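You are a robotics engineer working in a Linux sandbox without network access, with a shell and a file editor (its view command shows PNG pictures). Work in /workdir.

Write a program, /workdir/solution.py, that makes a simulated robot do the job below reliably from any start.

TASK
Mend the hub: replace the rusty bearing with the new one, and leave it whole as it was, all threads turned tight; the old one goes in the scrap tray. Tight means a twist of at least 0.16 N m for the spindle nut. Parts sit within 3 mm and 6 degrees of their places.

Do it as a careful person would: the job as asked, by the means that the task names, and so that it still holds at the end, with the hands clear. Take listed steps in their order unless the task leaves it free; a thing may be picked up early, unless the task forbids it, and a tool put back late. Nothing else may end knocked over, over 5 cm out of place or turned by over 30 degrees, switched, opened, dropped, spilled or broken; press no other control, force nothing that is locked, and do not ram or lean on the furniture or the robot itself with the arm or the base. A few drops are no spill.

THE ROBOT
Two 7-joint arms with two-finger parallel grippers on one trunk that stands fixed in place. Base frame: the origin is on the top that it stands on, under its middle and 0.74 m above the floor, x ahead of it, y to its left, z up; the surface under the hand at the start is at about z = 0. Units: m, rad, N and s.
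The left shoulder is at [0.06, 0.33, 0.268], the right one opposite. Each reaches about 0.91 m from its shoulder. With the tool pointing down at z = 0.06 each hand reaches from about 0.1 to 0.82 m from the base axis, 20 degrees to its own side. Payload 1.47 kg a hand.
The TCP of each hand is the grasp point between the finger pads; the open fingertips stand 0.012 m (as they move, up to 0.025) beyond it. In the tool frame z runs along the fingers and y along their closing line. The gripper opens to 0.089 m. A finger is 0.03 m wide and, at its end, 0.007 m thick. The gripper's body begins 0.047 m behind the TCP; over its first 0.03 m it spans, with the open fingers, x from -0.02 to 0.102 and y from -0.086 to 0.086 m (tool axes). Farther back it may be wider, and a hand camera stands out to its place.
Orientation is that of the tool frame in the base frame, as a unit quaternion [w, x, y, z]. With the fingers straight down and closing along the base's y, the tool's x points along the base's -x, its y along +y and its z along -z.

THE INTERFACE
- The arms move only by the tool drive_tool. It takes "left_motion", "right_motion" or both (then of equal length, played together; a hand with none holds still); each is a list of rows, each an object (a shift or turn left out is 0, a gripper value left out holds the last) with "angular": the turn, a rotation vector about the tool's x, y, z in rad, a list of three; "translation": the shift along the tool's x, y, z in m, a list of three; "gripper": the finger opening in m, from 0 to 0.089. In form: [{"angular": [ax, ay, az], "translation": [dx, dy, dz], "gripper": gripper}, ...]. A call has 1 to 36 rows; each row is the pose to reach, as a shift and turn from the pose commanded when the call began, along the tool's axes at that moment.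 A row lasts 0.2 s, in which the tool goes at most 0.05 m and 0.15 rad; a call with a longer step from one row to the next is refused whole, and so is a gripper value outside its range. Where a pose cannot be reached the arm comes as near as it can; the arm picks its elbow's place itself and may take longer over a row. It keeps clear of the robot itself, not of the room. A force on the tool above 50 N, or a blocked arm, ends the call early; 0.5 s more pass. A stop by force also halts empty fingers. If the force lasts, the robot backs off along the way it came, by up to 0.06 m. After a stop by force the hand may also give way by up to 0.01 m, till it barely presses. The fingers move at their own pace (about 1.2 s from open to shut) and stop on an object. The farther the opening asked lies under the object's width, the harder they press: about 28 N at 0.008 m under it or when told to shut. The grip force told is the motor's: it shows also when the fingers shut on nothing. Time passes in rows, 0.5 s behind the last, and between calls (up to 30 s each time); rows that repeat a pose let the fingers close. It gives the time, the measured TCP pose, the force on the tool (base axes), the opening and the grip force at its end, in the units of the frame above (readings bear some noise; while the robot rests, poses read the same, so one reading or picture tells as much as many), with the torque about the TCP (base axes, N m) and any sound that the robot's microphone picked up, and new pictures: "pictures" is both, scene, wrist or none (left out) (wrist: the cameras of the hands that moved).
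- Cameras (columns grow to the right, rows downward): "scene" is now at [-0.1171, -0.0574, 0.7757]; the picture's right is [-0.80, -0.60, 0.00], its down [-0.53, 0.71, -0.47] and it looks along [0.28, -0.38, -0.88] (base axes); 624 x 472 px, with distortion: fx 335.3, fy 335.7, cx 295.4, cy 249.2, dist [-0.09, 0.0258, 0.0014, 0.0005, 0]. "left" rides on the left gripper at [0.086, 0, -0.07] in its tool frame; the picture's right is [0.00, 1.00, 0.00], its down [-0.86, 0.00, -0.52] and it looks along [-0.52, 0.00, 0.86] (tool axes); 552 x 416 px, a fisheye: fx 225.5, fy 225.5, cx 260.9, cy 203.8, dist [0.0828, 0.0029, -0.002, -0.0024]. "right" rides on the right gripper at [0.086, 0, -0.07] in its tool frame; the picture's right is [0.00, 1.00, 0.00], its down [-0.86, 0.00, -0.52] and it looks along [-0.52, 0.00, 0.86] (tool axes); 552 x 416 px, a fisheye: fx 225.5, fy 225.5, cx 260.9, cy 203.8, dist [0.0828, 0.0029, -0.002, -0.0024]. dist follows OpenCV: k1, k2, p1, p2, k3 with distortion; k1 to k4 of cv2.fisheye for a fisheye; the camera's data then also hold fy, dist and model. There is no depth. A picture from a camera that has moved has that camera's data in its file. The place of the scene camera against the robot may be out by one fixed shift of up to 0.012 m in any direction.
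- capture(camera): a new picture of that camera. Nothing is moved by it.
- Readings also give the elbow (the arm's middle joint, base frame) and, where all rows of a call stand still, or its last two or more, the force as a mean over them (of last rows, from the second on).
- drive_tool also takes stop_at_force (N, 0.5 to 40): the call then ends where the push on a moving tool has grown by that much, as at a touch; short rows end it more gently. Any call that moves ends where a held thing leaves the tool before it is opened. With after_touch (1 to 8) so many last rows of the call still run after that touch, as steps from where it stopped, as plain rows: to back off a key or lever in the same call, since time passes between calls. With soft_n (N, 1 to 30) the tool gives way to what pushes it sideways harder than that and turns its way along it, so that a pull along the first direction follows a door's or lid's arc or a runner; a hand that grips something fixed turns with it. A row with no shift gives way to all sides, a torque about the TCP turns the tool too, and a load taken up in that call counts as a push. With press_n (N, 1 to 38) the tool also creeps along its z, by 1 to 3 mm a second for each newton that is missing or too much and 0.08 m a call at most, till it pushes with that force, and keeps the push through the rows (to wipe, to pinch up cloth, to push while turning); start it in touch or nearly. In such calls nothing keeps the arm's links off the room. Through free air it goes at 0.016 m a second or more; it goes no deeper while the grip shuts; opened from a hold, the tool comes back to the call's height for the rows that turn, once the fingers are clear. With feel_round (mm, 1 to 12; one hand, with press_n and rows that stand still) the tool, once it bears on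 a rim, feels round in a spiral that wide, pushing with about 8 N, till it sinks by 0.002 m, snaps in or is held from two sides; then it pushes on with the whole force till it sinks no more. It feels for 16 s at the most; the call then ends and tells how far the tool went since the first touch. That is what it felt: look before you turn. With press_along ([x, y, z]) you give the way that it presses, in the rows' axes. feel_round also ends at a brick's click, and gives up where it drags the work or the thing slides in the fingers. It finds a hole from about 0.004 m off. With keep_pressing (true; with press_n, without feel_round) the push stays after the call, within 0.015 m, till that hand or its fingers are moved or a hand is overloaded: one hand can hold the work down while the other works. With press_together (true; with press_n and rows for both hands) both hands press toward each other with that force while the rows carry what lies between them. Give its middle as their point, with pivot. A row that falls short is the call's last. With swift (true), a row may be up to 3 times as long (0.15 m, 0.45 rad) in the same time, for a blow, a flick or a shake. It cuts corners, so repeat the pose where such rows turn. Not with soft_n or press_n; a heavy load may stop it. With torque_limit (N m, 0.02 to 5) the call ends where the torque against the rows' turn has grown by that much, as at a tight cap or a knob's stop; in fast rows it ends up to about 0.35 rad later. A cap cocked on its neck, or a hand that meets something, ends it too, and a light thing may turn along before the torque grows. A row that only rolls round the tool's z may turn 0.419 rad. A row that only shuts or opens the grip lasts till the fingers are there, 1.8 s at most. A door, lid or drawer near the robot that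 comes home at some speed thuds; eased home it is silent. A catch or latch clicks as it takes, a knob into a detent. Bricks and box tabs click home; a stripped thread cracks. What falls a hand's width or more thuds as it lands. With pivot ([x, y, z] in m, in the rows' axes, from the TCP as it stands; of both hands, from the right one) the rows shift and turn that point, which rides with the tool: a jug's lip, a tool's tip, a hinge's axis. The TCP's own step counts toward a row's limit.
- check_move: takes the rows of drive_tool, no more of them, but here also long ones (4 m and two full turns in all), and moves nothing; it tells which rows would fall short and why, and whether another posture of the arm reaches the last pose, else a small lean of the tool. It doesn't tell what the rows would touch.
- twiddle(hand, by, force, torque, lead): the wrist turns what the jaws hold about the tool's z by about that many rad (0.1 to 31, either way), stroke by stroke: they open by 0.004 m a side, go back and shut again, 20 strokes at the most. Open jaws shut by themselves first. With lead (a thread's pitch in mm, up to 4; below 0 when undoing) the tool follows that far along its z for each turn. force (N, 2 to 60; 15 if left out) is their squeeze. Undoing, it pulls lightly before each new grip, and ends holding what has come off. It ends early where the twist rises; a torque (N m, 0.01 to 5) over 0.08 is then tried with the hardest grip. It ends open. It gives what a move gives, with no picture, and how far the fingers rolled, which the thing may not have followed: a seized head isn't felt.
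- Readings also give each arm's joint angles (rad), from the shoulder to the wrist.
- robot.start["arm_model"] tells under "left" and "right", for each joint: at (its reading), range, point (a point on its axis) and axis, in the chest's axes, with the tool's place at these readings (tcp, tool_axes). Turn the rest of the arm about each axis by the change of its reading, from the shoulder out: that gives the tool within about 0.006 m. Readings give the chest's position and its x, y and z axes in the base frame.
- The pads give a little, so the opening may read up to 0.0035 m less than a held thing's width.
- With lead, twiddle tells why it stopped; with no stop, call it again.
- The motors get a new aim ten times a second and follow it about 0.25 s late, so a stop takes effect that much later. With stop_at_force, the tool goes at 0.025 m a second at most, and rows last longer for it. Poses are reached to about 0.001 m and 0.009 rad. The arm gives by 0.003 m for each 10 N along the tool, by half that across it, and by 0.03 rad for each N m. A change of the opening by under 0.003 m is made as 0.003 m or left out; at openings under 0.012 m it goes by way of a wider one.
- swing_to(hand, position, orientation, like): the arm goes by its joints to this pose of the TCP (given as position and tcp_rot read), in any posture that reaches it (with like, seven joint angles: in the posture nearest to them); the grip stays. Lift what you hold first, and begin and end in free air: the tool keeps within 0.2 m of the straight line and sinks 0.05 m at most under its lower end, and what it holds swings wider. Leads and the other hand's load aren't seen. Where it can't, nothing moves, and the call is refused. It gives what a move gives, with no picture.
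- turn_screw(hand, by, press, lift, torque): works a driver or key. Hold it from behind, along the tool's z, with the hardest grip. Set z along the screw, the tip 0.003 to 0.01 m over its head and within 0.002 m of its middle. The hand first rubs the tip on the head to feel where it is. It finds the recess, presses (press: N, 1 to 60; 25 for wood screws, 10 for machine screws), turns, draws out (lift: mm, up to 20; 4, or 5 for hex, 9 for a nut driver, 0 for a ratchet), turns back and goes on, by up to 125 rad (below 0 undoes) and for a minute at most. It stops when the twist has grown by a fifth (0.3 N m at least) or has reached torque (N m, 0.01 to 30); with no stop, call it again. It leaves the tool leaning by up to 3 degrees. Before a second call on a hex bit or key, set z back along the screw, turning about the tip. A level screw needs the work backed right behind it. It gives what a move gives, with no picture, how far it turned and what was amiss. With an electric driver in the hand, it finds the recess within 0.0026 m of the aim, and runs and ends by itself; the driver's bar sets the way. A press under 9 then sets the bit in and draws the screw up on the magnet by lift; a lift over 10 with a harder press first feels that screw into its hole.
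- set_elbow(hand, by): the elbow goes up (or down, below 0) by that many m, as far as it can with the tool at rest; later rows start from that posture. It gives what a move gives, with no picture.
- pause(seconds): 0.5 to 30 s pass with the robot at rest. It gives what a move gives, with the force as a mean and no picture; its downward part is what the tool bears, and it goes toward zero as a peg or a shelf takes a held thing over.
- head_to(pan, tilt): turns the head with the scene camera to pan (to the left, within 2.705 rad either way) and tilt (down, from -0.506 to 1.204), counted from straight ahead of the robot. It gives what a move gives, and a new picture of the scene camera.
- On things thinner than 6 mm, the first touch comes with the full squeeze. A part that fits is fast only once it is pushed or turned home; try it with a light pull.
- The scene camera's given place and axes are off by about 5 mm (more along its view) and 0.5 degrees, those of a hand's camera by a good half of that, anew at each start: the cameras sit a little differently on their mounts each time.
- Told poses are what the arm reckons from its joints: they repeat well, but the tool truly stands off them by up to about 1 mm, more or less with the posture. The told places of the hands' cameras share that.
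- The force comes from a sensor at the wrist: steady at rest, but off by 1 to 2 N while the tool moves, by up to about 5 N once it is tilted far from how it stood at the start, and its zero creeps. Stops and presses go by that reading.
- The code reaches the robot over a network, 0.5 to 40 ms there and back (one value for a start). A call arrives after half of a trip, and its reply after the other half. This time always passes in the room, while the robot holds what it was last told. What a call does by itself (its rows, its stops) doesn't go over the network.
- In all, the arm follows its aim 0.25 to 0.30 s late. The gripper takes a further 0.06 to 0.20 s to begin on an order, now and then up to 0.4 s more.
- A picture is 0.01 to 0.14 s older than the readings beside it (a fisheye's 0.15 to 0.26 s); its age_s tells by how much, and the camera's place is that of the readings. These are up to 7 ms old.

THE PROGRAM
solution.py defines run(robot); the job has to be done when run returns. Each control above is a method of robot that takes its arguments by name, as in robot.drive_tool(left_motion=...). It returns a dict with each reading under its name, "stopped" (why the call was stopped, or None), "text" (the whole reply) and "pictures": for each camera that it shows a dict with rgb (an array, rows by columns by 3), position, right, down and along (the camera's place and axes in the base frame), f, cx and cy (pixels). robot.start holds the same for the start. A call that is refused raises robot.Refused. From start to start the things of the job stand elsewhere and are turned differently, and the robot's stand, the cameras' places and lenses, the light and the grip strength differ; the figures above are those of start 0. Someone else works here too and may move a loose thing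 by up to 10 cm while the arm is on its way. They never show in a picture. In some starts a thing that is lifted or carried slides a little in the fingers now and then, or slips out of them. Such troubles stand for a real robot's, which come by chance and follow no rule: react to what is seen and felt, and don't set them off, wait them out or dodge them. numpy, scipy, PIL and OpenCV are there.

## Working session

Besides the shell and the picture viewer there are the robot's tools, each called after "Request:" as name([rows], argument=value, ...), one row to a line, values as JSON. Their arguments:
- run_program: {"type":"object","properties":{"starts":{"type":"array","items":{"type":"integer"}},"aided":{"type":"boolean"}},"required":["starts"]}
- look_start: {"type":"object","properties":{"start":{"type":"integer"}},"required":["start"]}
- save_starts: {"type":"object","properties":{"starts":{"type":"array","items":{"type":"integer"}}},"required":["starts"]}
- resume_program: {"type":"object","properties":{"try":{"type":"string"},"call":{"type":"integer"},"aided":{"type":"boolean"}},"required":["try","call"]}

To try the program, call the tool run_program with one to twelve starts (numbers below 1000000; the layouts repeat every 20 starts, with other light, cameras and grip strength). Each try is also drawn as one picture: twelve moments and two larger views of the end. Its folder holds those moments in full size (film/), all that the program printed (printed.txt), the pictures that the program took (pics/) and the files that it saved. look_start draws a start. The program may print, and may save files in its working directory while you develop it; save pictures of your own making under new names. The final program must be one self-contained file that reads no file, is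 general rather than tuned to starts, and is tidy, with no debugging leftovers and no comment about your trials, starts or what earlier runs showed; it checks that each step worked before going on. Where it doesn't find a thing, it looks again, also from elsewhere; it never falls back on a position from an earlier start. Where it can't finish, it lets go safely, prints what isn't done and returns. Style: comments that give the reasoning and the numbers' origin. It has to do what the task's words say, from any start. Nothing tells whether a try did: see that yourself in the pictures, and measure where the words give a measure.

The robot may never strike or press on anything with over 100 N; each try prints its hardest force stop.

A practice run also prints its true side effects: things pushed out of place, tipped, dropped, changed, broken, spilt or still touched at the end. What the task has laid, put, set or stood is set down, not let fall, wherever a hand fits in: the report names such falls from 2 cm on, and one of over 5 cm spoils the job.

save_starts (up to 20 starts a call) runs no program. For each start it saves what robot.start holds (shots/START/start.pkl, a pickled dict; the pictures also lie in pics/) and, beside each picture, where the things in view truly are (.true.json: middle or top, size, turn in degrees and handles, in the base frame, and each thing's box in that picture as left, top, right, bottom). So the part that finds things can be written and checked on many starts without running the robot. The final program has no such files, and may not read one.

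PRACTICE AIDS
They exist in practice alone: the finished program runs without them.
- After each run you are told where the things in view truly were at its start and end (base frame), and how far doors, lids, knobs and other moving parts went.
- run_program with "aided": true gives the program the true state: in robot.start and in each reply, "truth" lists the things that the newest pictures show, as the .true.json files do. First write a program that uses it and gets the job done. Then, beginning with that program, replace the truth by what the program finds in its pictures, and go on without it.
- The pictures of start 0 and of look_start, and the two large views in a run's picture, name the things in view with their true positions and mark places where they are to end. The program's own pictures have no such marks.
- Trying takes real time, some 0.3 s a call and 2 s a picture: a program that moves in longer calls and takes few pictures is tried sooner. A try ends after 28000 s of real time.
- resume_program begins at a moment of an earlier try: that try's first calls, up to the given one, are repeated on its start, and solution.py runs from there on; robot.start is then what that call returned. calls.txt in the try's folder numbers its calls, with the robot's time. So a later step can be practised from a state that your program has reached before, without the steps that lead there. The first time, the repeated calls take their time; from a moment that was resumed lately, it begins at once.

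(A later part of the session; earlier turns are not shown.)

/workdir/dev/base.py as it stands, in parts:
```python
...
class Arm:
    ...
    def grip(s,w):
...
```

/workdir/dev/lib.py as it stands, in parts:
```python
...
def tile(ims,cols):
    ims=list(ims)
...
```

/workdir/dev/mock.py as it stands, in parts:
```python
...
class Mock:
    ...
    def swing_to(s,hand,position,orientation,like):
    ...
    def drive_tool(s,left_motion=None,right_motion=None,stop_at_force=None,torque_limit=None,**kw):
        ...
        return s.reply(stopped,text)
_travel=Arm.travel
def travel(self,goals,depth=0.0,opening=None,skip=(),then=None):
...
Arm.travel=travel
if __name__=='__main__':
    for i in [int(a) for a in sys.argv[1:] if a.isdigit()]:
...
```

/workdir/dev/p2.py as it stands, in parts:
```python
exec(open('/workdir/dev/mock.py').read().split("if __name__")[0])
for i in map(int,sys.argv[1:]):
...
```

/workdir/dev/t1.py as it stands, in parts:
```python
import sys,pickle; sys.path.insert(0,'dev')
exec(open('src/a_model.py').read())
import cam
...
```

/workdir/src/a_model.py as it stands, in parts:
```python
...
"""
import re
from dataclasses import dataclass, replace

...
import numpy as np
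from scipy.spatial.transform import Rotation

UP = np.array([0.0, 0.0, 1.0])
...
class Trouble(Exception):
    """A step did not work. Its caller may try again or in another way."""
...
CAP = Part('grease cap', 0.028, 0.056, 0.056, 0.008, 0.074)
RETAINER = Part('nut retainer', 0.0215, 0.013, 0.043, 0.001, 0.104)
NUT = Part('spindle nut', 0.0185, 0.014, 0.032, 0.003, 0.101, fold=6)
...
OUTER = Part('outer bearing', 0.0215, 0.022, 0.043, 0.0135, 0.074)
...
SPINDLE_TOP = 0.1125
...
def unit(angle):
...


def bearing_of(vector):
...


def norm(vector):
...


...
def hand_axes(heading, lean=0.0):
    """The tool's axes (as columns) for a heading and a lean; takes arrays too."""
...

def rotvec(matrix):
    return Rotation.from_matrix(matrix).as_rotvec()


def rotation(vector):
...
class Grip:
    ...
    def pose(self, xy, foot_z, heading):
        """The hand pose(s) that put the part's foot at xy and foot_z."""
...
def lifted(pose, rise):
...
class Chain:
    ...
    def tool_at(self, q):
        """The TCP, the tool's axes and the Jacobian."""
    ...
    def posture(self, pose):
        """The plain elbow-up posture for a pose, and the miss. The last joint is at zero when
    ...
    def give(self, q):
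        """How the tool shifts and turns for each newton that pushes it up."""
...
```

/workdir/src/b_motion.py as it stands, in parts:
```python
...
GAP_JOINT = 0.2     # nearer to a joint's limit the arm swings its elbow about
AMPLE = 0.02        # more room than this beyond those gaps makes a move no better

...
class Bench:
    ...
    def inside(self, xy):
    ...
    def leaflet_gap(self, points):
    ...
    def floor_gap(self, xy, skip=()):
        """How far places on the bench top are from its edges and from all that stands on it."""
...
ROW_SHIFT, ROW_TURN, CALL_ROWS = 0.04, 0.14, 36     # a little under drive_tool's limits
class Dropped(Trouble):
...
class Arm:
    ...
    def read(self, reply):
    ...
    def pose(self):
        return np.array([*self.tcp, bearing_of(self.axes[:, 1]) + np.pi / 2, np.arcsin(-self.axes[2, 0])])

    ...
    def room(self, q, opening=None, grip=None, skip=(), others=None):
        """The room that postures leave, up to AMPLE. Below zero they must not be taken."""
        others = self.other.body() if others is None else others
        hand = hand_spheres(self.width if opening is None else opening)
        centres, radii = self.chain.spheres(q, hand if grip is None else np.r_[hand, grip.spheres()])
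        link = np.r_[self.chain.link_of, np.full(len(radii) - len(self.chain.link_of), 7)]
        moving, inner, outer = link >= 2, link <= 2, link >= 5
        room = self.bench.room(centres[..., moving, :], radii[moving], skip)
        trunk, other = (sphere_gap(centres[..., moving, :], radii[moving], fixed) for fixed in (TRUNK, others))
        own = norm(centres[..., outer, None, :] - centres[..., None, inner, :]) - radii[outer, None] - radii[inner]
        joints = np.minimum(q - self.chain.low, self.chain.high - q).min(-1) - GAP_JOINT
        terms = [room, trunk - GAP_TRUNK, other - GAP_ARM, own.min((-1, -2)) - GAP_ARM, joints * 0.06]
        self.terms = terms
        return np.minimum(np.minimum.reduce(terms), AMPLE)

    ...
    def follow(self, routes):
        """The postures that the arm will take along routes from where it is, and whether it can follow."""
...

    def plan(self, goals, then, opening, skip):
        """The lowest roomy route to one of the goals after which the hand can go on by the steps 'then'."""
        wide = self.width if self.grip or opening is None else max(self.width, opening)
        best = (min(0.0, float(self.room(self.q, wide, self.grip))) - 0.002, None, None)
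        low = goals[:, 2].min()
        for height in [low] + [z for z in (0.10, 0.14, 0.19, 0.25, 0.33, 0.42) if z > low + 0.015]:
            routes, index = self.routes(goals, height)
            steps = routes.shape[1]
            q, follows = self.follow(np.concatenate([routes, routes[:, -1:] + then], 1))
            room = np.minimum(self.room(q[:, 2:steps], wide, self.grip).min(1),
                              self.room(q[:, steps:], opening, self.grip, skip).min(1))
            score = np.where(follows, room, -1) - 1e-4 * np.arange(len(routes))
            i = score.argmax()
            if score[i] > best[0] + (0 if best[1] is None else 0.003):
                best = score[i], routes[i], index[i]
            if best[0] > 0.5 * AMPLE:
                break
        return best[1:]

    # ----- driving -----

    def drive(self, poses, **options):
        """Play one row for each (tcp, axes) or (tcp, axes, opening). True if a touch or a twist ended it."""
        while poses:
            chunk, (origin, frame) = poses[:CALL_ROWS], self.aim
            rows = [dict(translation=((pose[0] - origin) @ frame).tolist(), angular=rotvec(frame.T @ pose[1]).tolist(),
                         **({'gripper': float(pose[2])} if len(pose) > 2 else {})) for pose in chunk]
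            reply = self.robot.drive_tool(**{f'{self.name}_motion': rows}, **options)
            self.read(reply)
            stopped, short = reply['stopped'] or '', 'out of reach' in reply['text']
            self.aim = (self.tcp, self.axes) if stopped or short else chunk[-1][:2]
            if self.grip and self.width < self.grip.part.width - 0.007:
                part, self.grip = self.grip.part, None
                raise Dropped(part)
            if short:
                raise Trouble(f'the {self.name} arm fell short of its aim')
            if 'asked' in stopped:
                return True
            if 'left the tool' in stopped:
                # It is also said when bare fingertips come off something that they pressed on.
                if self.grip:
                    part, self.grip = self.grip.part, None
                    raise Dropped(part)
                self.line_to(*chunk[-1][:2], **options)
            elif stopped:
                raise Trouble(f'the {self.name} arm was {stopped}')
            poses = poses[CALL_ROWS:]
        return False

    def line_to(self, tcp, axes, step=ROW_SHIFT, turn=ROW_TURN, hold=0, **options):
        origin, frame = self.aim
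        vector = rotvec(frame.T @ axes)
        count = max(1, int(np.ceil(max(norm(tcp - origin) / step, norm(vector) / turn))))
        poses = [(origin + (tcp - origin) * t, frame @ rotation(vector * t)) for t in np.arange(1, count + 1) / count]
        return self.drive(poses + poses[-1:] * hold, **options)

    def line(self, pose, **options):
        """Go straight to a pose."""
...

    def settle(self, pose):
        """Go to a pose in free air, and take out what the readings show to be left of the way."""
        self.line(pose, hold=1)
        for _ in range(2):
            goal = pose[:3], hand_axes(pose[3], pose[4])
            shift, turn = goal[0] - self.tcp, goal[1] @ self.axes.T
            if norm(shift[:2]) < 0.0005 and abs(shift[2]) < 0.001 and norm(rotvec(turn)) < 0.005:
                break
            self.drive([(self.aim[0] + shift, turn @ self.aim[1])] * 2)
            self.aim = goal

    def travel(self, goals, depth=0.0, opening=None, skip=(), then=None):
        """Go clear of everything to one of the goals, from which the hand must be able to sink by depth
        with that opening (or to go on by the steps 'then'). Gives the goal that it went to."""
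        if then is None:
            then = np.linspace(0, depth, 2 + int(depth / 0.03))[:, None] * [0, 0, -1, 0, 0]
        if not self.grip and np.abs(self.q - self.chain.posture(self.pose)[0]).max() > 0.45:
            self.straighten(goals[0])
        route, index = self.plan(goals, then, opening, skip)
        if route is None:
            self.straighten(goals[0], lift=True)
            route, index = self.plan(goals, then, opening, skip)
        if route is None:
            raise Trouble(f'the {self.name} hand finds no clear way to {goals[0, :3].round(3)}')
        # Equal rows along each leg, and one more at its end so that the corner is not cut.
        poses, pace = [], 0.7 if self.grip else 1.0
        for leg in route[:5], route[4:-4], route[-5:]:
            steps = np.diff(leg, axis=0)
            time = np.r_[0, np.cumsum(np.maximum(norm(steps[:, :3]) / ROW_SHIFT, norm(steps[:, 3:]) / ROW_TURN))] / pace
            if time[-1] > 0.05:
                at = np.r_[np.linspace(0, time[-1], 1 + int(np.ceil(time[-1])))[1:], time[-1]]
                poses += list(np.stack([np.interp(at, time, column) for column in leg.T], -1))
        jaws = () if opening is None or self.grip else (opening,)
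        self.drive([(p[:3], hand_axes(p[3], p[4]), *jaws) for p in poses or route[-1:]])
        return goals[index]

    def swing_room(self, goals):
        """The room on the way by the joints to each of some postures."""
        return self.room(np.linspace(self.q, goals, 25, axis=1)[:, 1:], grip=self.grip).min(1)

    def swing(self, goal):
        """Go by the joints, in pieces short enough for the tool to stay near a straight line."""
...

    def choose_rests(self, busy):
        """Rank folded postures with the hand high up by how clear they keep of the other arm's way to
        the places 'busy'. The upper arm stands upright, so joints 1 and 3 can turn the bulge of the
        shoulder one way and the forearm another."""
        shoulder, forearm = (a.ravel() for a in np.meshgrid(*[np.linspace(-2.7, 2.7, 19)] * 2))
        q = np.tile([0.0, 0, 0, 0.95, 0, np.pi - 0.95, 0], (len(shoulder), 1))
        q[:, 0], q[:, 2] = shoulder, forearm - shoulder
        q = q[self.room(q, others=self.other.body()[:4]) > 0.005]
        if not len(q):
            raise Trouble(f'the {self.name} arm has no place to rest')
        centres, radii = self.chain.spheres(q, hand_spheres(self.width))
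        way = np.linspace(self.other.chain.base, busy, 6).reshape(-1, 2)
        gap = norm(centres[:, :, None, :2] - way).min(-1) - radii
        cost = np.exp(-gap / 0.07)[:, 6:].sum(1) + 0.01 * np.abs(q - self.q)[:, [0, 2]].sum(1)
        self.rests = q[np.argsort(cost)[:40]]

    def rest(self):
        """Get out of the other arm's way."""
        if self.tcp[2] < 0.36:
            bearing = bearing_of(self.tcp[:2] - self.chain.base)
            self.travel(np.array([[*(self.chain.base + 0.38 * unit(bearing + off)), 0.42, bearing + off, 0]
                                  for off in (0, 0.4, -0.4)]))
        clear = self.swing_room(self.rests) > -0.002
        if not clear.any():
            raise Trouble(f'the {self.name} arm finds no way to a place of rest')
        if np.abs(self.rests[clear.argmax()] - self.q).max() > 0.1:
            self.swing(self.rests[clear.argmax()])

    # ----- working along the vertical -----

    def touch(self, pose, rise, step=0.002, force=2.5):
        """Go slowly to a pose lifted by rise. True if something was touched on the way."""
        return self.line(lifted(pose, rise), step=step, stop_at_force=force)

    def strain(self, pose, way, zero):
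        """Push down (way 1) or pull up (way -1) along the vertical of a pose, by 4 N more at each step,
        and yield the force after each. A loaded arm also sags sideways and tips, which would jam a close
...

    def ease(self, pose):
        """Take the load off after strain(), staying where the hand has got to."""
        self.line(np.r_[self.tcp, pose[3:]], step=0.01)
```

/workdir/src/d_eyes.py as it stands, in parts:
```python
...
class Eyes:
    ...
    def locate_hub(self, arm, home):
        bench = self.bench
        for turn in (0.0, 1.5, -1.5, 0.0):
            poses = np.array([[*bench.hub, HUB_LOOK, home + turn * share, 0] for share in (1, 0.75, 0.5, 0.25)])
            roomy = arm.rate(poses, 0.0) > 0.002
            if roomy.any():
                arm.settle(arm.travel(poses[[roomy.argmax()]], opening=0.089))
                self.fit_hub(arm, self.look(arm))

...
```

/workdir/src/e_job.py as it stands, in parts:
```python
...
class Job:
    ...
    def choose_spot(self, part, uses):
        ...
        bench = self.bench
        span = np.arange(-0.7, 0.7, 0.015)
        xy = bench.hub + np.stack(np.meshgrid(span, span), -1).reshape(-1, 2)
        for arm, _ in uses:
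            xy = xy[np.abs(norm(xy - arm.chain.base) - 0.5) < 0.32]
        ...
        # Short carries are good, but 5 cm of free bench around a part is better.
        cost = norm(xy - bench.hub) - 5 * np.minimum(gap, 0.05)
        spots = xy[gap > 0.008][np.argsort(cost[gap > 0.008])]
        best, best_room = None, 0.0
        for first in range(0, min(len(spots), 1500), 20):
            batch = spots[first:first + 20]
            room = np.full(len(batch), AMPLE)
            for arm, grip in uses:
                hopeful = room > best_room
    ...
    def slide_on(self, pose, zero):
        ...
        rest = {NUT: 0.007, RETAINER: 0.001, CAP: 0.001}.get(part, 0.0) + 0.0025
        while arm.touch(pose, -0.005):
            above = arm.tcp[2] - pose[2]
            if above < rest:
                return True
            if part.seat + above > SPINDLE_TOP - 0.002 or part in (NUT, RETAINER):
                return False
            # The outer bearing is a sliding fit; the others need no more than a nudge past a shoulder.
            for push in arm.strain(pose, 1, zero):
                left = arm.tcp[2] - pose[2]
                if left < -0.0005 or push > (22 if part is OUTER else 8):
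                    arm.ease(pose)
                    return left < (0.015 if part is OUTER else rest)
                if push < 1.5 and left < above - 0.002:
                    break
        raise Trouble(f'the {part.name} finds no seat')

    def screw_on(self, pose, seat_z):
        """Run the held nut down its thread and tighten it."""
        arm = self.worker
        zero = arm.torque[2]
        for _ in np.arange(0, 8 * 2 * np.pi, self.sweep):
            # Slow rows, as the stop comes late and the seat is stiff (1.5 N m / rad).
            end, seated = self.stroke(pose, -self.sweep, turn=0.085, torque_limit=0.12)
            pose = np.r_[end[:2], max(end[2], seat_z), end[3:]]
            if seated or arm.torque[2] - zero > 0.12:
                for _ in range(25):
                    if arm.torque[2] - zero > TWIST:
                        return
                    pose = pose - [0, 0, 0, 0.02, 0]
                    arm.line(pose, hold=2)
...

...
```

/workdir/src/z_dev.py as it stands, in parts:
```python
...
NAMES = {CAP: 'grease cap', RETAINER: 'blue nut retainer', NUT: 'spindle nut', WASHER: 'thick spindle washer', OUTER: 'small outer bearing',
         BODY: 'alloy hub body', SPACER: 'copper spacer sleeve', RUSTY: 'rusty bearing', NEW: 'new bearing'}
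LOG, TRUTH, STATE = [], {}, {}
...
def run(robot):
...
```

```bash
cd /workdir; grep -n "swing" runs/022_start0/calls.txt | head -5; grep -B1 "swing" runs/022_start0/calls.txt | head -12; python3 - <<'EOF'
s=open('src/b_motion.py').read()
a=s.index("    def plan("); b=s.index("    # ----- driving -----")
s=s[:a]+'''    def plan(self, goals, depth, opening, skip):
        """The lowest roomy route to one of the goals that ends near the plain posture and lets the hand
        sink by depth. Gives the route and the goal's index, or None."""
        wide = self.width if self.grip or opening is None else max(self.width, opening)
        cramped = min(0.0, float(self.room(self.q, wide, self.grip)))
        sinking = np.linspace(0, depth, 2 + int(depth / 0.03))[:, None] * [0, 0, -1, 0, 0]
        plain, low = self.chain.posture(goals)[0], goals[:, 2].min()
        best, best_score = None, -0.001
        for height in [low] + [z for z in (0.10, 0.14, 0.19, 0.25, 0.33) if z > low + 0.015]:
            routes, index = self.routes(goals, height)
            steps = routes.shape[1]
            q, follows = self.follow(np.concatenate([routes, routes[:, -1:] + sinking], 1))
            follows &= np.abs(q[:, steps] - plain[index]).max(-1) < 0.5
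            room = np.c_[self.room(q[:, :steps], wide, self.grip), self.room(q[:, steps:], opening, self.grip, skip)]
            room[:, :4] -= cramped      # the hand has to get out of wherever it is
            score = np.where(follows, room[:, 2:].min(1), -1) - 1e-4 * np.arange(len(routes))
            i = score.argmax()
            if score[i] > best_score + (0.003 if best else 0):
                best, best_score = (routes[i], index[i]), score[i]
            if best_score > 0.5 * AMPLE:
                break
        return best

    def swing_plan(self, goals):
        """The postures to swing through to one of some goal postures, the first ones preferred.
        This is the shortest clear path among postures above both ends and all around the base."""
        ends = [self.pose] + [pose_of(*self.chain.tool_at(q)[:2]) for q in goals[:3]]
        poses = [lifted(end, rise) for end in ends for rise in (0.0, 0.05, 0.11, 0.2)]
        poses += [[*(self.chain.base + reach * unit(toward)), z, toward + roll, 0] for toward in np.arange(-2.8, 3, 0.4)
                  for reach, z in ((0.3, 0.25), (0.48, 0.22), (0.36, 0.44)) for roll in (0, 1.6, -1.6)]
        between, miss = self.chain.posture(np.array(poses))
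        nodes = np.r_[[self.q], goals, between[(miss < 0.0005) & (self.room(between, grip=self.grip) > 0)]]
        cramped = np.minimum(0, self.room(nodes, grip=self.grip))
        lengths = 0.5 + norm((nodes[:, None] - nodes) * [1, 1, 1, 0.7, 0.4, 0.4, 0.2])
        checked = np.zeros(lengths.shape, bool)
        for _ in range(400):
            cost, before = dijkstra(lengths, indices=0, return_predecessors=True)
            path = [1 + np.argmin(cost[1:1 + len(goals)] + 0.5 * np.arange(len(goals)))]
            if np.isinf(cost[path[0]]):
                break
            while path[0]:
                path.insert(0, before[path[0]])
            legs = [(a, b) for a, b in zip(path, path[1:]) if not checked[a, b]]
            if not legs:
                return nodes[path[1:]], path[-1] - 1
            for a, b in legs:
                share = np.linspace(0, 1, 4 + int(lengths[a, b] / 0.06))
                room = self.room(nodes[a] + share[:, None] * (nodes[b] - nodes[a]), grip=self.grip)
                checked[a, b] = checked[b, a] = True
                if (room < np.interp(share, [0, 0.3, 0.7, 1], [cramped[a], 0, 0, cramped[b]]) - 0.001).any():
                    lengths[a, b] = lengths[b, a] = np.inf
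        raise Trouble(f'the {self.name} arm finds no clear way')

'''+s[b:]
a=s.index("    def settle("); b=s.index("        # Equal rows along each leg")
s=s[:a]+'''    def travel(self, goals, depth=0.0, opening=None, skip=()):
        """Go clear of everything to one of the goals, from which the hand must be able to sink by depth
        with that opening. Gives the goal that it went to."""
        plan = self.plan(goals, depth, opening, skip)
        if plan is None:
            postures, index = self.swing_plan(self.chain.posture(goals)[0])
            self.swing(postures)
            plan = goals[[index] * 9], index
        route, index = plan
'''+s[b:]
a=s.index("    def swing_room("); b=s.index("    def choose_rests(")
s=s[:a]+'''    def swing(self, postures):
        """Go through postures by the joints, in pieces short enough for the tool to stay near a straight line."""
        for goal in postures:
            pieces = 1 + int(np.abs((goal - self.q) * [1, 1, 1, 1, 0.5, 0.5, 0.3]).max() / 1.0)
            for q in np.linspace(self.q, goal, pieces + 1)[1:]:
                tcp, axes, _ = self.chain.tool_at(q)
                quaternion = np.roll(Rotation.from_matrix(axes).as_quat(), 1)
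                try:
                    reply = self.robot.swing_to(hand=self.name, position=tcp.tolist(), orientation=quaternion.tolist(),
                                                like=q.tolist())
                except self.robot.Refused as refusal:
                    raise Trouble(f'the {self.name} arm cannot swing: {refusal}')
                self.take_in(reply, (tcp, axes))

'''+s[b:]
a=s.index("        if self.tcp[2] < 0.36:"); b=s.index("    # ----- working along the vertical")
s=s[:a]+'''        if np.abs(self.rests[0] - self.q).max() > 0.1:
            self.swing(self.swing_plan(self.rests)[0])

'''+s[b:]
s=s.replace("self.rests = q[np.argsort(cost)[:40]]","self.rests = q[np.argsort(cost)[:12]]")
a=s.index("    def drive("); b=s.index("    def line_to(")
s=s[:a]+'''    def take_in(self, reply, aim):
        """Read the reply to a move toward an aim, and raise what went wrong. Gives why the move was stopped."""
        self.read(reply)
        stopped, short = reply['stopped'] or '', 'out of reach' in reply['text']
        self.aim = (self.tcp, self.axes) if stopped or short else aim
        if self.grip and (self.width < self.grip.part.width - 0.007 or 'left the tool' in stopped):
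            part, self.grip = self.grip.part, None
            raise Dropped(part)
        if short:
            raise Trouble(f'the {self.name} arm fell short of its aim')
        if stopped and 'asked' not in stopped and 'left the tool' not in stopped:
            raise Trouble(f'the {self.name} arm was {stopped}')
        return stopped

    def drive(self, poses, **options):
        """Play one row for each (tcp, axes) or (tcp, axes, opening). True if a touch or a twist ended it."""
        for first in range(0, len(poses), CALL_ROWS):
            chunk, (origin, frame) = poses[first:first + CALL_ROWS], self.aim
            rows = [dict(translation=((pose[0] - origin) @ frame).tolist(), angular=rotvec(frame.T @ pose[1]).tolist(),
                         **({'gripper': float(pose[2])} if len(pose) > 2 else {})) for pose in chunk]
            stopped = self.take_in(self.robot.drive_tool(**{f'{self.name}_motion': rows}, **options), chunk[-1][:2])
            # 'A held thing left the tool' is also said when bare fingertips come off what they pressed on.
            if 'asked' in stopped or (stopped and self.line_to(*chunk[-1][:2], **options)):
                return True
        return False

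'''+s[b:]
s=s.replace("        return np.array([*self.tcp, bearing_of(self.axes[:, 1]) + np.pi / 2, np.arcsin(-self.axes[2, 0])])","        return pose_of(self.tcp, self.axes)")
s=s.replace("        joints = np.minimum(q - self.chain.low, self.chain.high - q).min(-1) - GAP_JOINT","        joints = np.minimum(np.minimum(q - self.chain.low, self.chain.high - q).min(-1), q[..., 3] - STRETCHED) - GAP_JOINT")
s=s.replace("AMPLE = 0.02 ","STRETCHED = 0.35    # the elbow's angle when the arm is at its longest\nAMPLE = 0.02 ")
s=s.replace('''    def ease(self, pose):''','''    def wring(self, pose, push, angle, spiral=0.0):
        """Turn the held part to and fro about its upright axis, under a light push. While it turns, friction
        acts along the turn, so a ring that would wedge under a straight push sinks. A spiral adds a circle
        of that radius, to find a hole."""
        axes = hand_axes(pose[3], pose[4])
        lever = axes @ self.grip.foot
        foot = np.r_[pose[:2], self.tcp[2] - push * self.chain.give(self.q)[2]] + lever
        poses = []
        for phase in np.arange(1, 9) * np.pi / 4:
            turn = rotation(UP * angle * np.sin(phase))
            poses.append((foot + np.r_[unit(phase), 0] * spiral * (phase < 6) - turn @ lever, turn @ axes))
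        self.drive(poses)

    def ease(self, pose):''')
open('src/b_motion.py','w').write(s)

s=open('src/a_model.py').read()
s=s.replace("import re\n","").replace("from scipy.spatial","from scipy.sparse.csgraph import dijkstra\nfrom scipy.spatial")
s=s.replace('''def rotvec(matrix):''','''def pose_of(tcp, axes):
    return np.array([*tcp, bearing_of(axes[:, 1]) + np.pi / 2, np.arcsin(-axes[2, 0])])


def rotvec(matrix):''')
open('src/a_model.py','w').write(s)

s=open('src/d_eyes.py').read()
s=s.replace("arm.settle(arm.travel(poses[[roomy.argmax()]], opening=0.089))","arm.travel(poses[[roomy.argmax()]], opening=0.089)")
open('src/d_eyes.py','w').write(s)

s=open('src/e_job.py').read()
s=re.sub(r"arm\.settle\((.*)\)\n",r"arm.line(\1, hold=1)\n",s) if (re:=__import__('re')) else s
s=s.replace('''        cost = norm(xy - bench.hub) - 5 * np.minimum(gap, 0.05)
''','''        cost = norm(xy - bench.hub) - 5 * np.minimum(gap, 0.05)
        # Behind the trunk or the leaflet is far, whatever the distance.
        way = np.dstack([np.linspace(bench.hub, xy, 8, axis=1), np.full((len(xy), 8), 0.05)])
        cost += 0.3 * (np.minimum(bench.leaflet_gap(way), norm(way[..., :2]) - 0.06).min(1) < 0.04)
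''')
a=s.index("        while arm.touch(pose, -0.005):"); b=s.index("    def screw_on(")
s=s[:a]+'''        while arm.touch(pose, -0.005):
            above = arm.tcp[2] - pose[2]
            if above < rest:
                return True
            if part in (NUT, RETAINER, CAP) or part.seat + above > SPINDLE_TOP - 0.002:
                return False
            if part is OUTER and part.seat + above < OUTER.seat + OUTER.height:
                return self.push_in(pose, zero)
            stalls = 0
            while stalls < 5:
                before = arm.tcp[2]
                arm.wring(pose, 5.0, 0.12 if arm.grip.lean else 0.2, spiral=0.0005 * stalls)
                if arm.tcp[2] - pose[2] < 0.0008 or (arm.tcp[2] < before - 0.001 and abs(arm.force[2] - zero[2]) < 1):
                    break
                stalls = stalls + 1 if arm.tcp[2] > before - 0.0004 else 0
            else:
                return arm.tcp[2] - pose[2] < rest
        raise Trouble(f'the {part.name} finds no seat')

    def push_in(self, pose, zero):
        """Push the outer bearing, a sliding fit, as far in as the grip bears. The fingertips do the rest."""
        arm = self.worker
        for push in arm.strain(pose, 1, zero):
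            left = arm.tcp[2] - pose[2]
            if left < 0.001 or push > 22:
                arm.ease(pose)
                return left < 0.015

'''+s[b:]
open('src/e_job.py','w').write(s)
s=open('dev/mock.py').read()
a=s.index("_travel=Arm.travel"); b=s.index("if __name__")
s=s[:a]+s[b:]
open('dev/mock.py','w').write(s)
EOF
cat > dev/mockall.sh <<'EOF'
export OMP_NUM_THREADS=1 OPENBLAS_NUM_THREADS=1; cd /workdir
(timeout 560 python3 dev/mock.py $(seq 0 9) $1 > /tmp/a.txt 2>&1 &  timeout 560 python3 dev/mock.py $(seq 10 19) $1 > /tmp/b.txt 2>&1; wait); cat /tmp/a.txt /tmp/b.txt | grep -v "^  off\|^The hub\|^Giving" | sed "s/'attempt', //; s/step <lambda>//; s/'//g" | tr '\n' ' ' | sed 's/--- /\n/g' | cut -c1-260
EOF
bash dev/mockall.sh
```

```text
6:6 13.6 s swing_to
208:208 384.4 s swing_to
5 7.6 s head_to
6 13.6 s swing_to
--
207 382.0 s drive_tool
208 384.4 s swing_to

0 calls 353 clock 697.5 cpu 16    worker left worst -0.0018 scrap [scrap, set_down, release, jaws, drive] drive swings 10 picks 8 16s 
1 Trying again: the right hand has no room at [0.122 0.195]. calls 142 clock 258.2 cpu 25 step strip hub body   worker right worst -0.0013 strip spindle nut [strip, take_off, over_spindle, travel, swing] swing swings 3 picks 0 10s 
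2 calls 351 clock 704.6 cpu 41    worker left worst 0.0003 scrap [scrap, set_down, release, jaws, drive] drive swings 10 picks 8 15s 
3 Trying again: the right arm finds no clear way. calls 5 clock 0 cpu 48 step prepare   worker left worst 1.0000  swings 0 picks 0 7s 
4 calls 436 clock 782.2 cpu 64    worker right worst -0.0033 scrap [scrap, set_down, release, jaws, drive] drive swings 8 picks 8 16s 
5 calls 352 clock 697.0 cpu 80    worker right worst -0.0012 scrap [scrap, set_down, release, jaws, drive] drive swings 9 picks 8 17s 
6 Trying again: the right arm finds no clear way. calls 5 clock 0 cpu 87 step prepare   worker left worst 1.0000  swings 0 picks 0 7s 
7 calls 351 clock 695.7 cpu 102    worker left worst 0.0023 scrap [scrap, set_down, release, jaws, drive] drive swings 8 picks 8 16s 
8 Trying again: the right arm finds no clear way. calls 5 clock 0 cpu 109 step prepare   worker left worst 1.0000  swings 0 picks 0 6s 
9 Trying again: the right arm finds no clear way. calls 5 clock 0 cpu 115 step prepare   worker left worst 1.0000  swings 0 picks 0 6s 
10 Trying again: the right arm finds no clear way. calls 5 clock 0 cpu 7 step prepare   worker left worst 1.0000  swings 0 picks 0 7s 
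11 calls 350 clock 696.4 cpu 24    worker right worst -0.0020 scrap [scrap, set_down, release, jaws, drive] drive swings 9 picks 8 17s 
12 Trying again: the right arm finds no clear way. calls 5 clock 0 cpu 31 step prepare   worker left worst 1.0000  swings 0 picks 0 7s 
13 Trying again: the right hand has no room at [ 0.097 -0.036]. calls 194 clock 372.8 cpu 47 step refit new bearing   worker right worst 0.0006 scrap [scrap, set_down, release, jaws, drive] drive swings 7 picks 0 16s 
14 Trying again: the left arm finds no clear way. calls 94 clock 188.1 cpu 59 step strip washer   worker left worst 0.0093 prepare [prepare, use, rest, swing] swing swings 4 picks 0 12s 
15 Trying again: the right arm finds no clear way. calls 5 clock 0 cpu 65 step prepare   worker left worst 1.0000  swings 0 picks 0 6s 
16 Trying again: the left arm finds no clear way. calls 154 clock 315.0 cpu 82 step scrap   worker left worst 0.0008 strip grease cap [strip, park, travel, drive] drive swings 11 picks 0 18s 
17 calls 350 clock 689.2 cpu 97    worker right worst -0.0022 scrap [scrap, set_down, release, jaws, drive] drive swings 7 picks 8 15s 
18 Trying again: the right arm finds no clear way. calls 5 clock 0 cpu 104 step prepare   worker left worst 1.0000  swings 0 picks 0 6s 
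19 Trying again: the left arm finds no clear way. calls 359 clock 713.3 cpu 126    worker left worst -0.0097 refit nut retainer [refit, fetch, pick, travel, drive] drive swings 16 picks 8 22s 
```

```bash
cd /workdir; cat > dev/p2.py <<'EOF'
exec(open('/workdir/dev/mock.py').read().split("if __name__")[0])
_sp=Arm.swing_plan
def sp(self,goals):
    try: return _sp(self,goals)
    except Trouble:
        print('FROM',self.pose.round(2),self.q.round(2),self.grip and self.grip.part.name); self.room(self.q,grip=self.grip); print('  terms',(np.array(self.terms)*1000).round())
        for g in goals[:3]:
            self.room(np.linspace(self.q,g,12),grip=self.grip); t=np.array(self.terms)
            print(' goal',g.round(2),pose_of(*self.chain.tool_at(g)[:2]).round(2),(t.min(0)*1000).round(),t.argmin(0))
        raise
Arm.swing_plan=sp
for i in map(int,sys.argv[1:]):
    LOG.clear(); TRUTH.clear(); STATE.clear(); STATE['mock']=True; run(Mock(i))
EOF
export OMP_NUM_THREADS=1 OPENBLAS_NUM_THREADS=1; python3 dev/p2.py 3 9 14 16 19 | grep -v "^  off\|^Giving\|^calls\|^Try"
```

```text
FROM [ 0.41 -0.49  0.33  3.14 -0.  ] [-1.06 -0.38  0.53  2.07  0.19  1.41  2.55] None
  terms [127. 183. 201. 167.  18.]
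 goal [2.1  0.   0.6  0.95 0.   2.19 0.  ] [-0.27 -0.18  0.58  2.7   0.  ] [  18.   32.   35.  -42.  -67.  -48.  -36.   14.  -55. -120.  -44.   20.] [4 4 2 2 2 2 2 2 1 1 1 1]
 goal [2.4  0.   0.3  0.95 0.   2.19 0.  ] [-0.27 -0.18  0.58  2.7   0.  ] [  18.   32.   37.  -37.  -66.  -47.  -38.   18.  -47. -123.  -45.   20.] [4 4 2 2 2 2 2 2 1 1 1 1]
 goal [1.8  0.   0.9  0.95 0.   2.19 0.  ] [-0.27 -0.18  0.58  2.7  -0.  ] [  18.   32.   33.  -48.  -67.  -52.  -34.    8.  -63. -116.  -45.   20.] [4 4 2 2 2 2 2 2 1 1 1 1]
FROM [ 0.32 -0.38  0.39  3.14 -0.  ] [-0.9  -0.79  0.4   2.15  0.28  1.74  2.58] None
  terms [132.  87. 212. 135.  17.]
 goal [1.8  0.   0.9  0.95 0.   2.19 0.  ] [-0.27 -0.18  0.58  2.7   0.  ] [  17.   31.   45.   59.   38.   58.   55.  -17. -104.  -80.  -25.   20.] [4 4 4 4 2 4 4 1 1 1 1 1]
 goal [2.1  0.   0.6  0.95 0.   2.19 0.  ] [-0.27 -0.18  0.58  2.7   0.  ] [ 17.  31.  45.  59.  52.  58.  55.   0. -82. -85. -24.  20.] [4 4 4 4 2 4 4 1 1 1 1 1]
 goal [1.5  0.   1.2  0.95 0.   2.19 0.  ] [-0.27 -0.18  0.58  2.7   0.  ] [  17.   31.   45.   59.   23.   58.   47.  -29. -111.  -76.  -28.   20.] [4 4 4 4 2 4 1 1 1 1 1 1]
FROM [ 0.2  -0.17  0.14 -1.31  0.  ] [ 0.98  0.25  0.34  2.   -0.1   0.91  0.07] washer
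  terms [  5. 155.  77. 173.  58.]
 goal [ 2.26 -0.16  0.    2.77 -0.    0.54  2.26] [-0.14  0.08  0.06  0.   -0.  ] [  5.  -2.  16.  32.  18. -18. -47. -66. -54. -52. -19.  12.] [0 0 0 2 1 1 1 1 1 1 1 4]
 goal [ 2.26 -0.16  0.    2.77 -0.    0.54 -0.89] [-0.14  0.08  0.06  3.14 -0.  ] [  5.  -2.  -1.  10.  18. -18. -47. -66. -54. -29. -11.  12.] [0 0 2 2 1 1 1 1 1 1 1 4]
 goal [ 2.26 -0.16  0.    2.77 -0.    0.54 -1.15] [-0.14  0.08  0.06  2.88 -0.  ] [  5.  -1.  -2.  13.  18. -18. -47. -66. -54. -29. -11.  12.] [0 0 2 2 1 1 1 1 1 1 1 4]
FROM [ 0.49 -0.32  0.06  2.62  0.62] [ 1.17  1.01 -0.23  1.25 -0.34  0.38 -2.29] None
  terms [ 11. 140. 199. 208.  34.]
 goal [2.4  0.   0.3  0.95 0.   2.19 0.  ] [-0.27  0.18  0.58  3.58  0.  ] [  11.   40.   28.  -60. -113.  -81.  -10.  -47.  -47. -101.  -55.   20.] [0 4 2 2 2 2 1 1 1 1 1 1]
 goal [2.1  0.   0.6  0.95 0.   2.19 0.  ] [-0.27  0.18  0.58  3.58 -0.  ] [  11.   40.   39.  -39. -105.  -85.  -18.  -18.  -53. -112.  -66.   20.] [0 4 4 2 2 2 2 1 1 1 1 1]
 goal [1.8  0.   0.9  0.95 0.   2.19 0.  ] [-0.27  0.18  0.58  3.58 -0.  ] [  11.   40.   39.  -29.  -83.  -86.  -27.   11.  -59. -117.  -73.   20.] [0 4 4 2 2 2 2 1 1 1 1 1]
FROM [ 0.2  -0.16  0.18 -1.31  0.  ] [ 1.31  0.19 -0.01  1.95  0.    1.01 -0.01] None
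  terms [ 23. 151.  77. 176.  61.]
 goal [2.4  0.   0.3  0.95 0.   2.19 0.  ] [-0.27  0.18  0.58  3.58 -0.  ] [ 23.   7. -29. -14.  25.  -4. -46. -65. -93. -77. -30.  20.] [0 2 2 2 1 1 1 1 1 1 1 1]
 goal [2.1  0.   0.6  0.95 0.   2.19 0.  ] [-0.27  0.18  0.58  3.58 -0.  ] [ 23.   7. -29. -15.  30.  -0. -43. -67. -94. -81. -32.  20.] [0 2 2 2 1 1 1 1 1 1 1 1]
 goal [1.8  0.   0.9  0.95 0.   2.19 0.  ] [-0.27  0.18  0.58  3.58 -0.  ] [ 23.   7. -29. -17.  34.   3. -39. -68. -96. -83. -33.  20.] [0 2 2 2 1 1 1 1 1 1 1 1]
```

```bash
cd /workdir; python3 - <<'EOF'
s=open('src/b_motion.py').read()
s=s.replace("np.meshgrid(*[np.linspace(-2.7, 2.7, 19)] * 2))","np.meshgrid(np.arange(-2.7, 2.8, 0.3), np.arange(-2.7, 1.0, 0.3)))")
open('src/b_motion.py','w').write(s)
EOF
cat >> dev/mock.py <<'EOF'
        if 'map' in sys.argv: MAPS.append(draw(j,i))
    if 'map' in sys.argv: cv2.imwrite(f'/workdir/pics/map{i}.png',tile(MAPS,min(5,len(MAPS))))
EOF
python3 - <<'EOF'
s=open('/workdir/dev/mock.py').read()
s=s.replace("if __name__=='__main__':","""MAPS=[]
def draw(j,i):
    b=j.bench; g=np.arange(0,1.5,0.004); xy=np.stack(np.meshgrid(1.0-g[:310],0.75-g,indexing='ij'),-1); px=lambda p:(int((0.75-p[1])/0.004),int((1.0-p[0])/0.004))
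    im=np.zeros(xy.shape[:2]+(3,),'u1'); im[b.inside(xy)>0]=(60,90,60); im[(b.floor_gap(xy)<0)&(b.inside(xy)>0.012)]=(140,140,140)
    seen=set()
    for e in LOG:
        for k,v in e.get('state',{}).get('bench',{}).get('loose',{}).items():
            key=(k[1],*np.round(v,2))
            if key not in seen:
                seen.add(key); p=[p for p in NAMES if p.name==k[1]][0]; cv2.circle(im,px(v),int(p.radius/0.004),(0,255,255),1); cv2.putText(im,k[1].split()[-1][:2] if 'bear' not in k[1] else k[1][0].upper(),(px(v)[0]-6,px(v)[1]+4),0,0.35,(255,255,255),1)
    for l in j.lanes: cv2.circle(im,px(l),1,(255,0,255),-1)
    cv2.putText(im,str(i),(3,14),0,0.5,(0,255,255),1); return im
if __name__=='__main__':""")
open('/workdir/dev/mock.py','w').write(s)
EOF
bash dev/mockall.sh map; python3 -c "
import cv2,numpy as np
cv2.imwrite('/workdir/pics/m1.png',np.vstack([cv2.imread(f'/workdir/pics/map{i}.png') for i in (9,19)]))"
```

```text
0 calls 353 clock 697.5 cpu 16    worker left worst -0.0018 scrap [scrap, set_down, release, jaws, drive] drive swings 10 picks 8 16s 
1 Trying again: the right hand has no room at [0.122 0.195]. calls 142 clock 258.2 cpu 26 step strip hub body   worker right worst -0.0013 strip spindle nut [strip, take_off, over_spindle, travel, swing] swing swings 3 picks 0 9s 
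2 calls 351 clock 704.6 cpu 42    worker left worst 0.0003 scrap [scrap, set_down, release, jaws, drive] drive swings 10 picks 8 16s 
3 calls 374 clock 761.6 cpu 61    worker left worst -0.0124 scrap [scrap, travel, swing] swing swings 18 picks 9 19s 
4 calls 436 clock 782.2 cpu 77    worker right worst -0.0033 scrap [scrap, set_down, release, jaws, drive] drive swings 8 picks 8 16s 
5 calls 352 clock 697.0 cpu 93    worker right worst -0.0012 scrap [scrap, set_down, release, jaws, drive] drive swings 9 picks 8 16s 
6 Trying again: the left arm finds no clear way. calls 110 clock 227.0 cpu 111 step strip outer bearing   worker left worst 0.0034 strip grease cap [strip, park, travel, drive] drive swings 8 picks 0 18s 
7 calls 351 clock 695.7 cpu 127    worker left worst 0.0023 scrap [scrap, set_down, release, jaws, drive] drive swings 8 picks 8 16s 
8 Trying again: the left arm finds no clear way. calls 36 clock 60.5 cpu 136 step strip nut retainer   worker left worst 0.0093 prepare [prepare, use, rest, swing] swing swings 4 picks 0 10s 
9 calls 375 clock 779.9 cpu 161    worker left worst 0.0036 refit new bearing [refit, put_on, release, jaws, drive] drive swings 20 picks 9 24s 
10 calls 348 clock 712.6 cpu 25    worker left worst -0.0025 scrap [scrap, set_down, release, jaws, drive] drive swings 5 picks 8 25s 
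11 calls 350 clock 696.4 cpu 42    worker right worst -0.0020 scrap [scrap, set_down, release, jaws, drive] drive swings 9 picks 8 17s 
12 calls 376 clock 776.9 cpu 63    worker left worst 0.0008 scrap [scrap, fetch, pick, use, rest, swing] swing swings 18 picks 9 21s 
13 Trying again: the right hand has no room at [ 0.097 -0.036]. calls 194 clock 372.8 cpu 80 step refit new bearing   worker right worst 0.0006 scrap [scrap, set_down, release, jaws, drive] drive swings 7 picks 0 17s 
14 Trying again: the left arm finds no clear way. calls 100 clock 199.4 cpu 93 step strip outer bearing   worker left worst -0.0013 strip grease cap [strip, park, set_down, line, line_to, drive] drive swings 5 picks 0 13s 
15 calls 378 clock 776.5 cpu 116    worker left worst -0.0028 strip outer bearing [strip, park, set_down, release, jaws, drive] drive swings 20 picks 9 24s 
16 calls 375 clock 737.2 cpu 140    worker left worst 0.0008 strip grease cap [strip, park, travel, drive] drive swings 21 picks 9 24s 
17 calls 350 clock 689.2 cpu 155    worker right worst -0.0022 scrap [scrap, set_down, release, jaws, drive] drive swings 7 picks 8 15s 
18 calls 380 clock 776.9 cpu 182    worker left worst -0.0010 refit spindle nut [refit, fetch, pick, travel, drive] drive swings 24 picks 9 27s 
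19 calls 360 clock 716.3 cpu 203    worker left worst -0.0097 refit nut retainer [refit, fetch, pick, travel, drive] drive swings 17 picks 8 21s 
```

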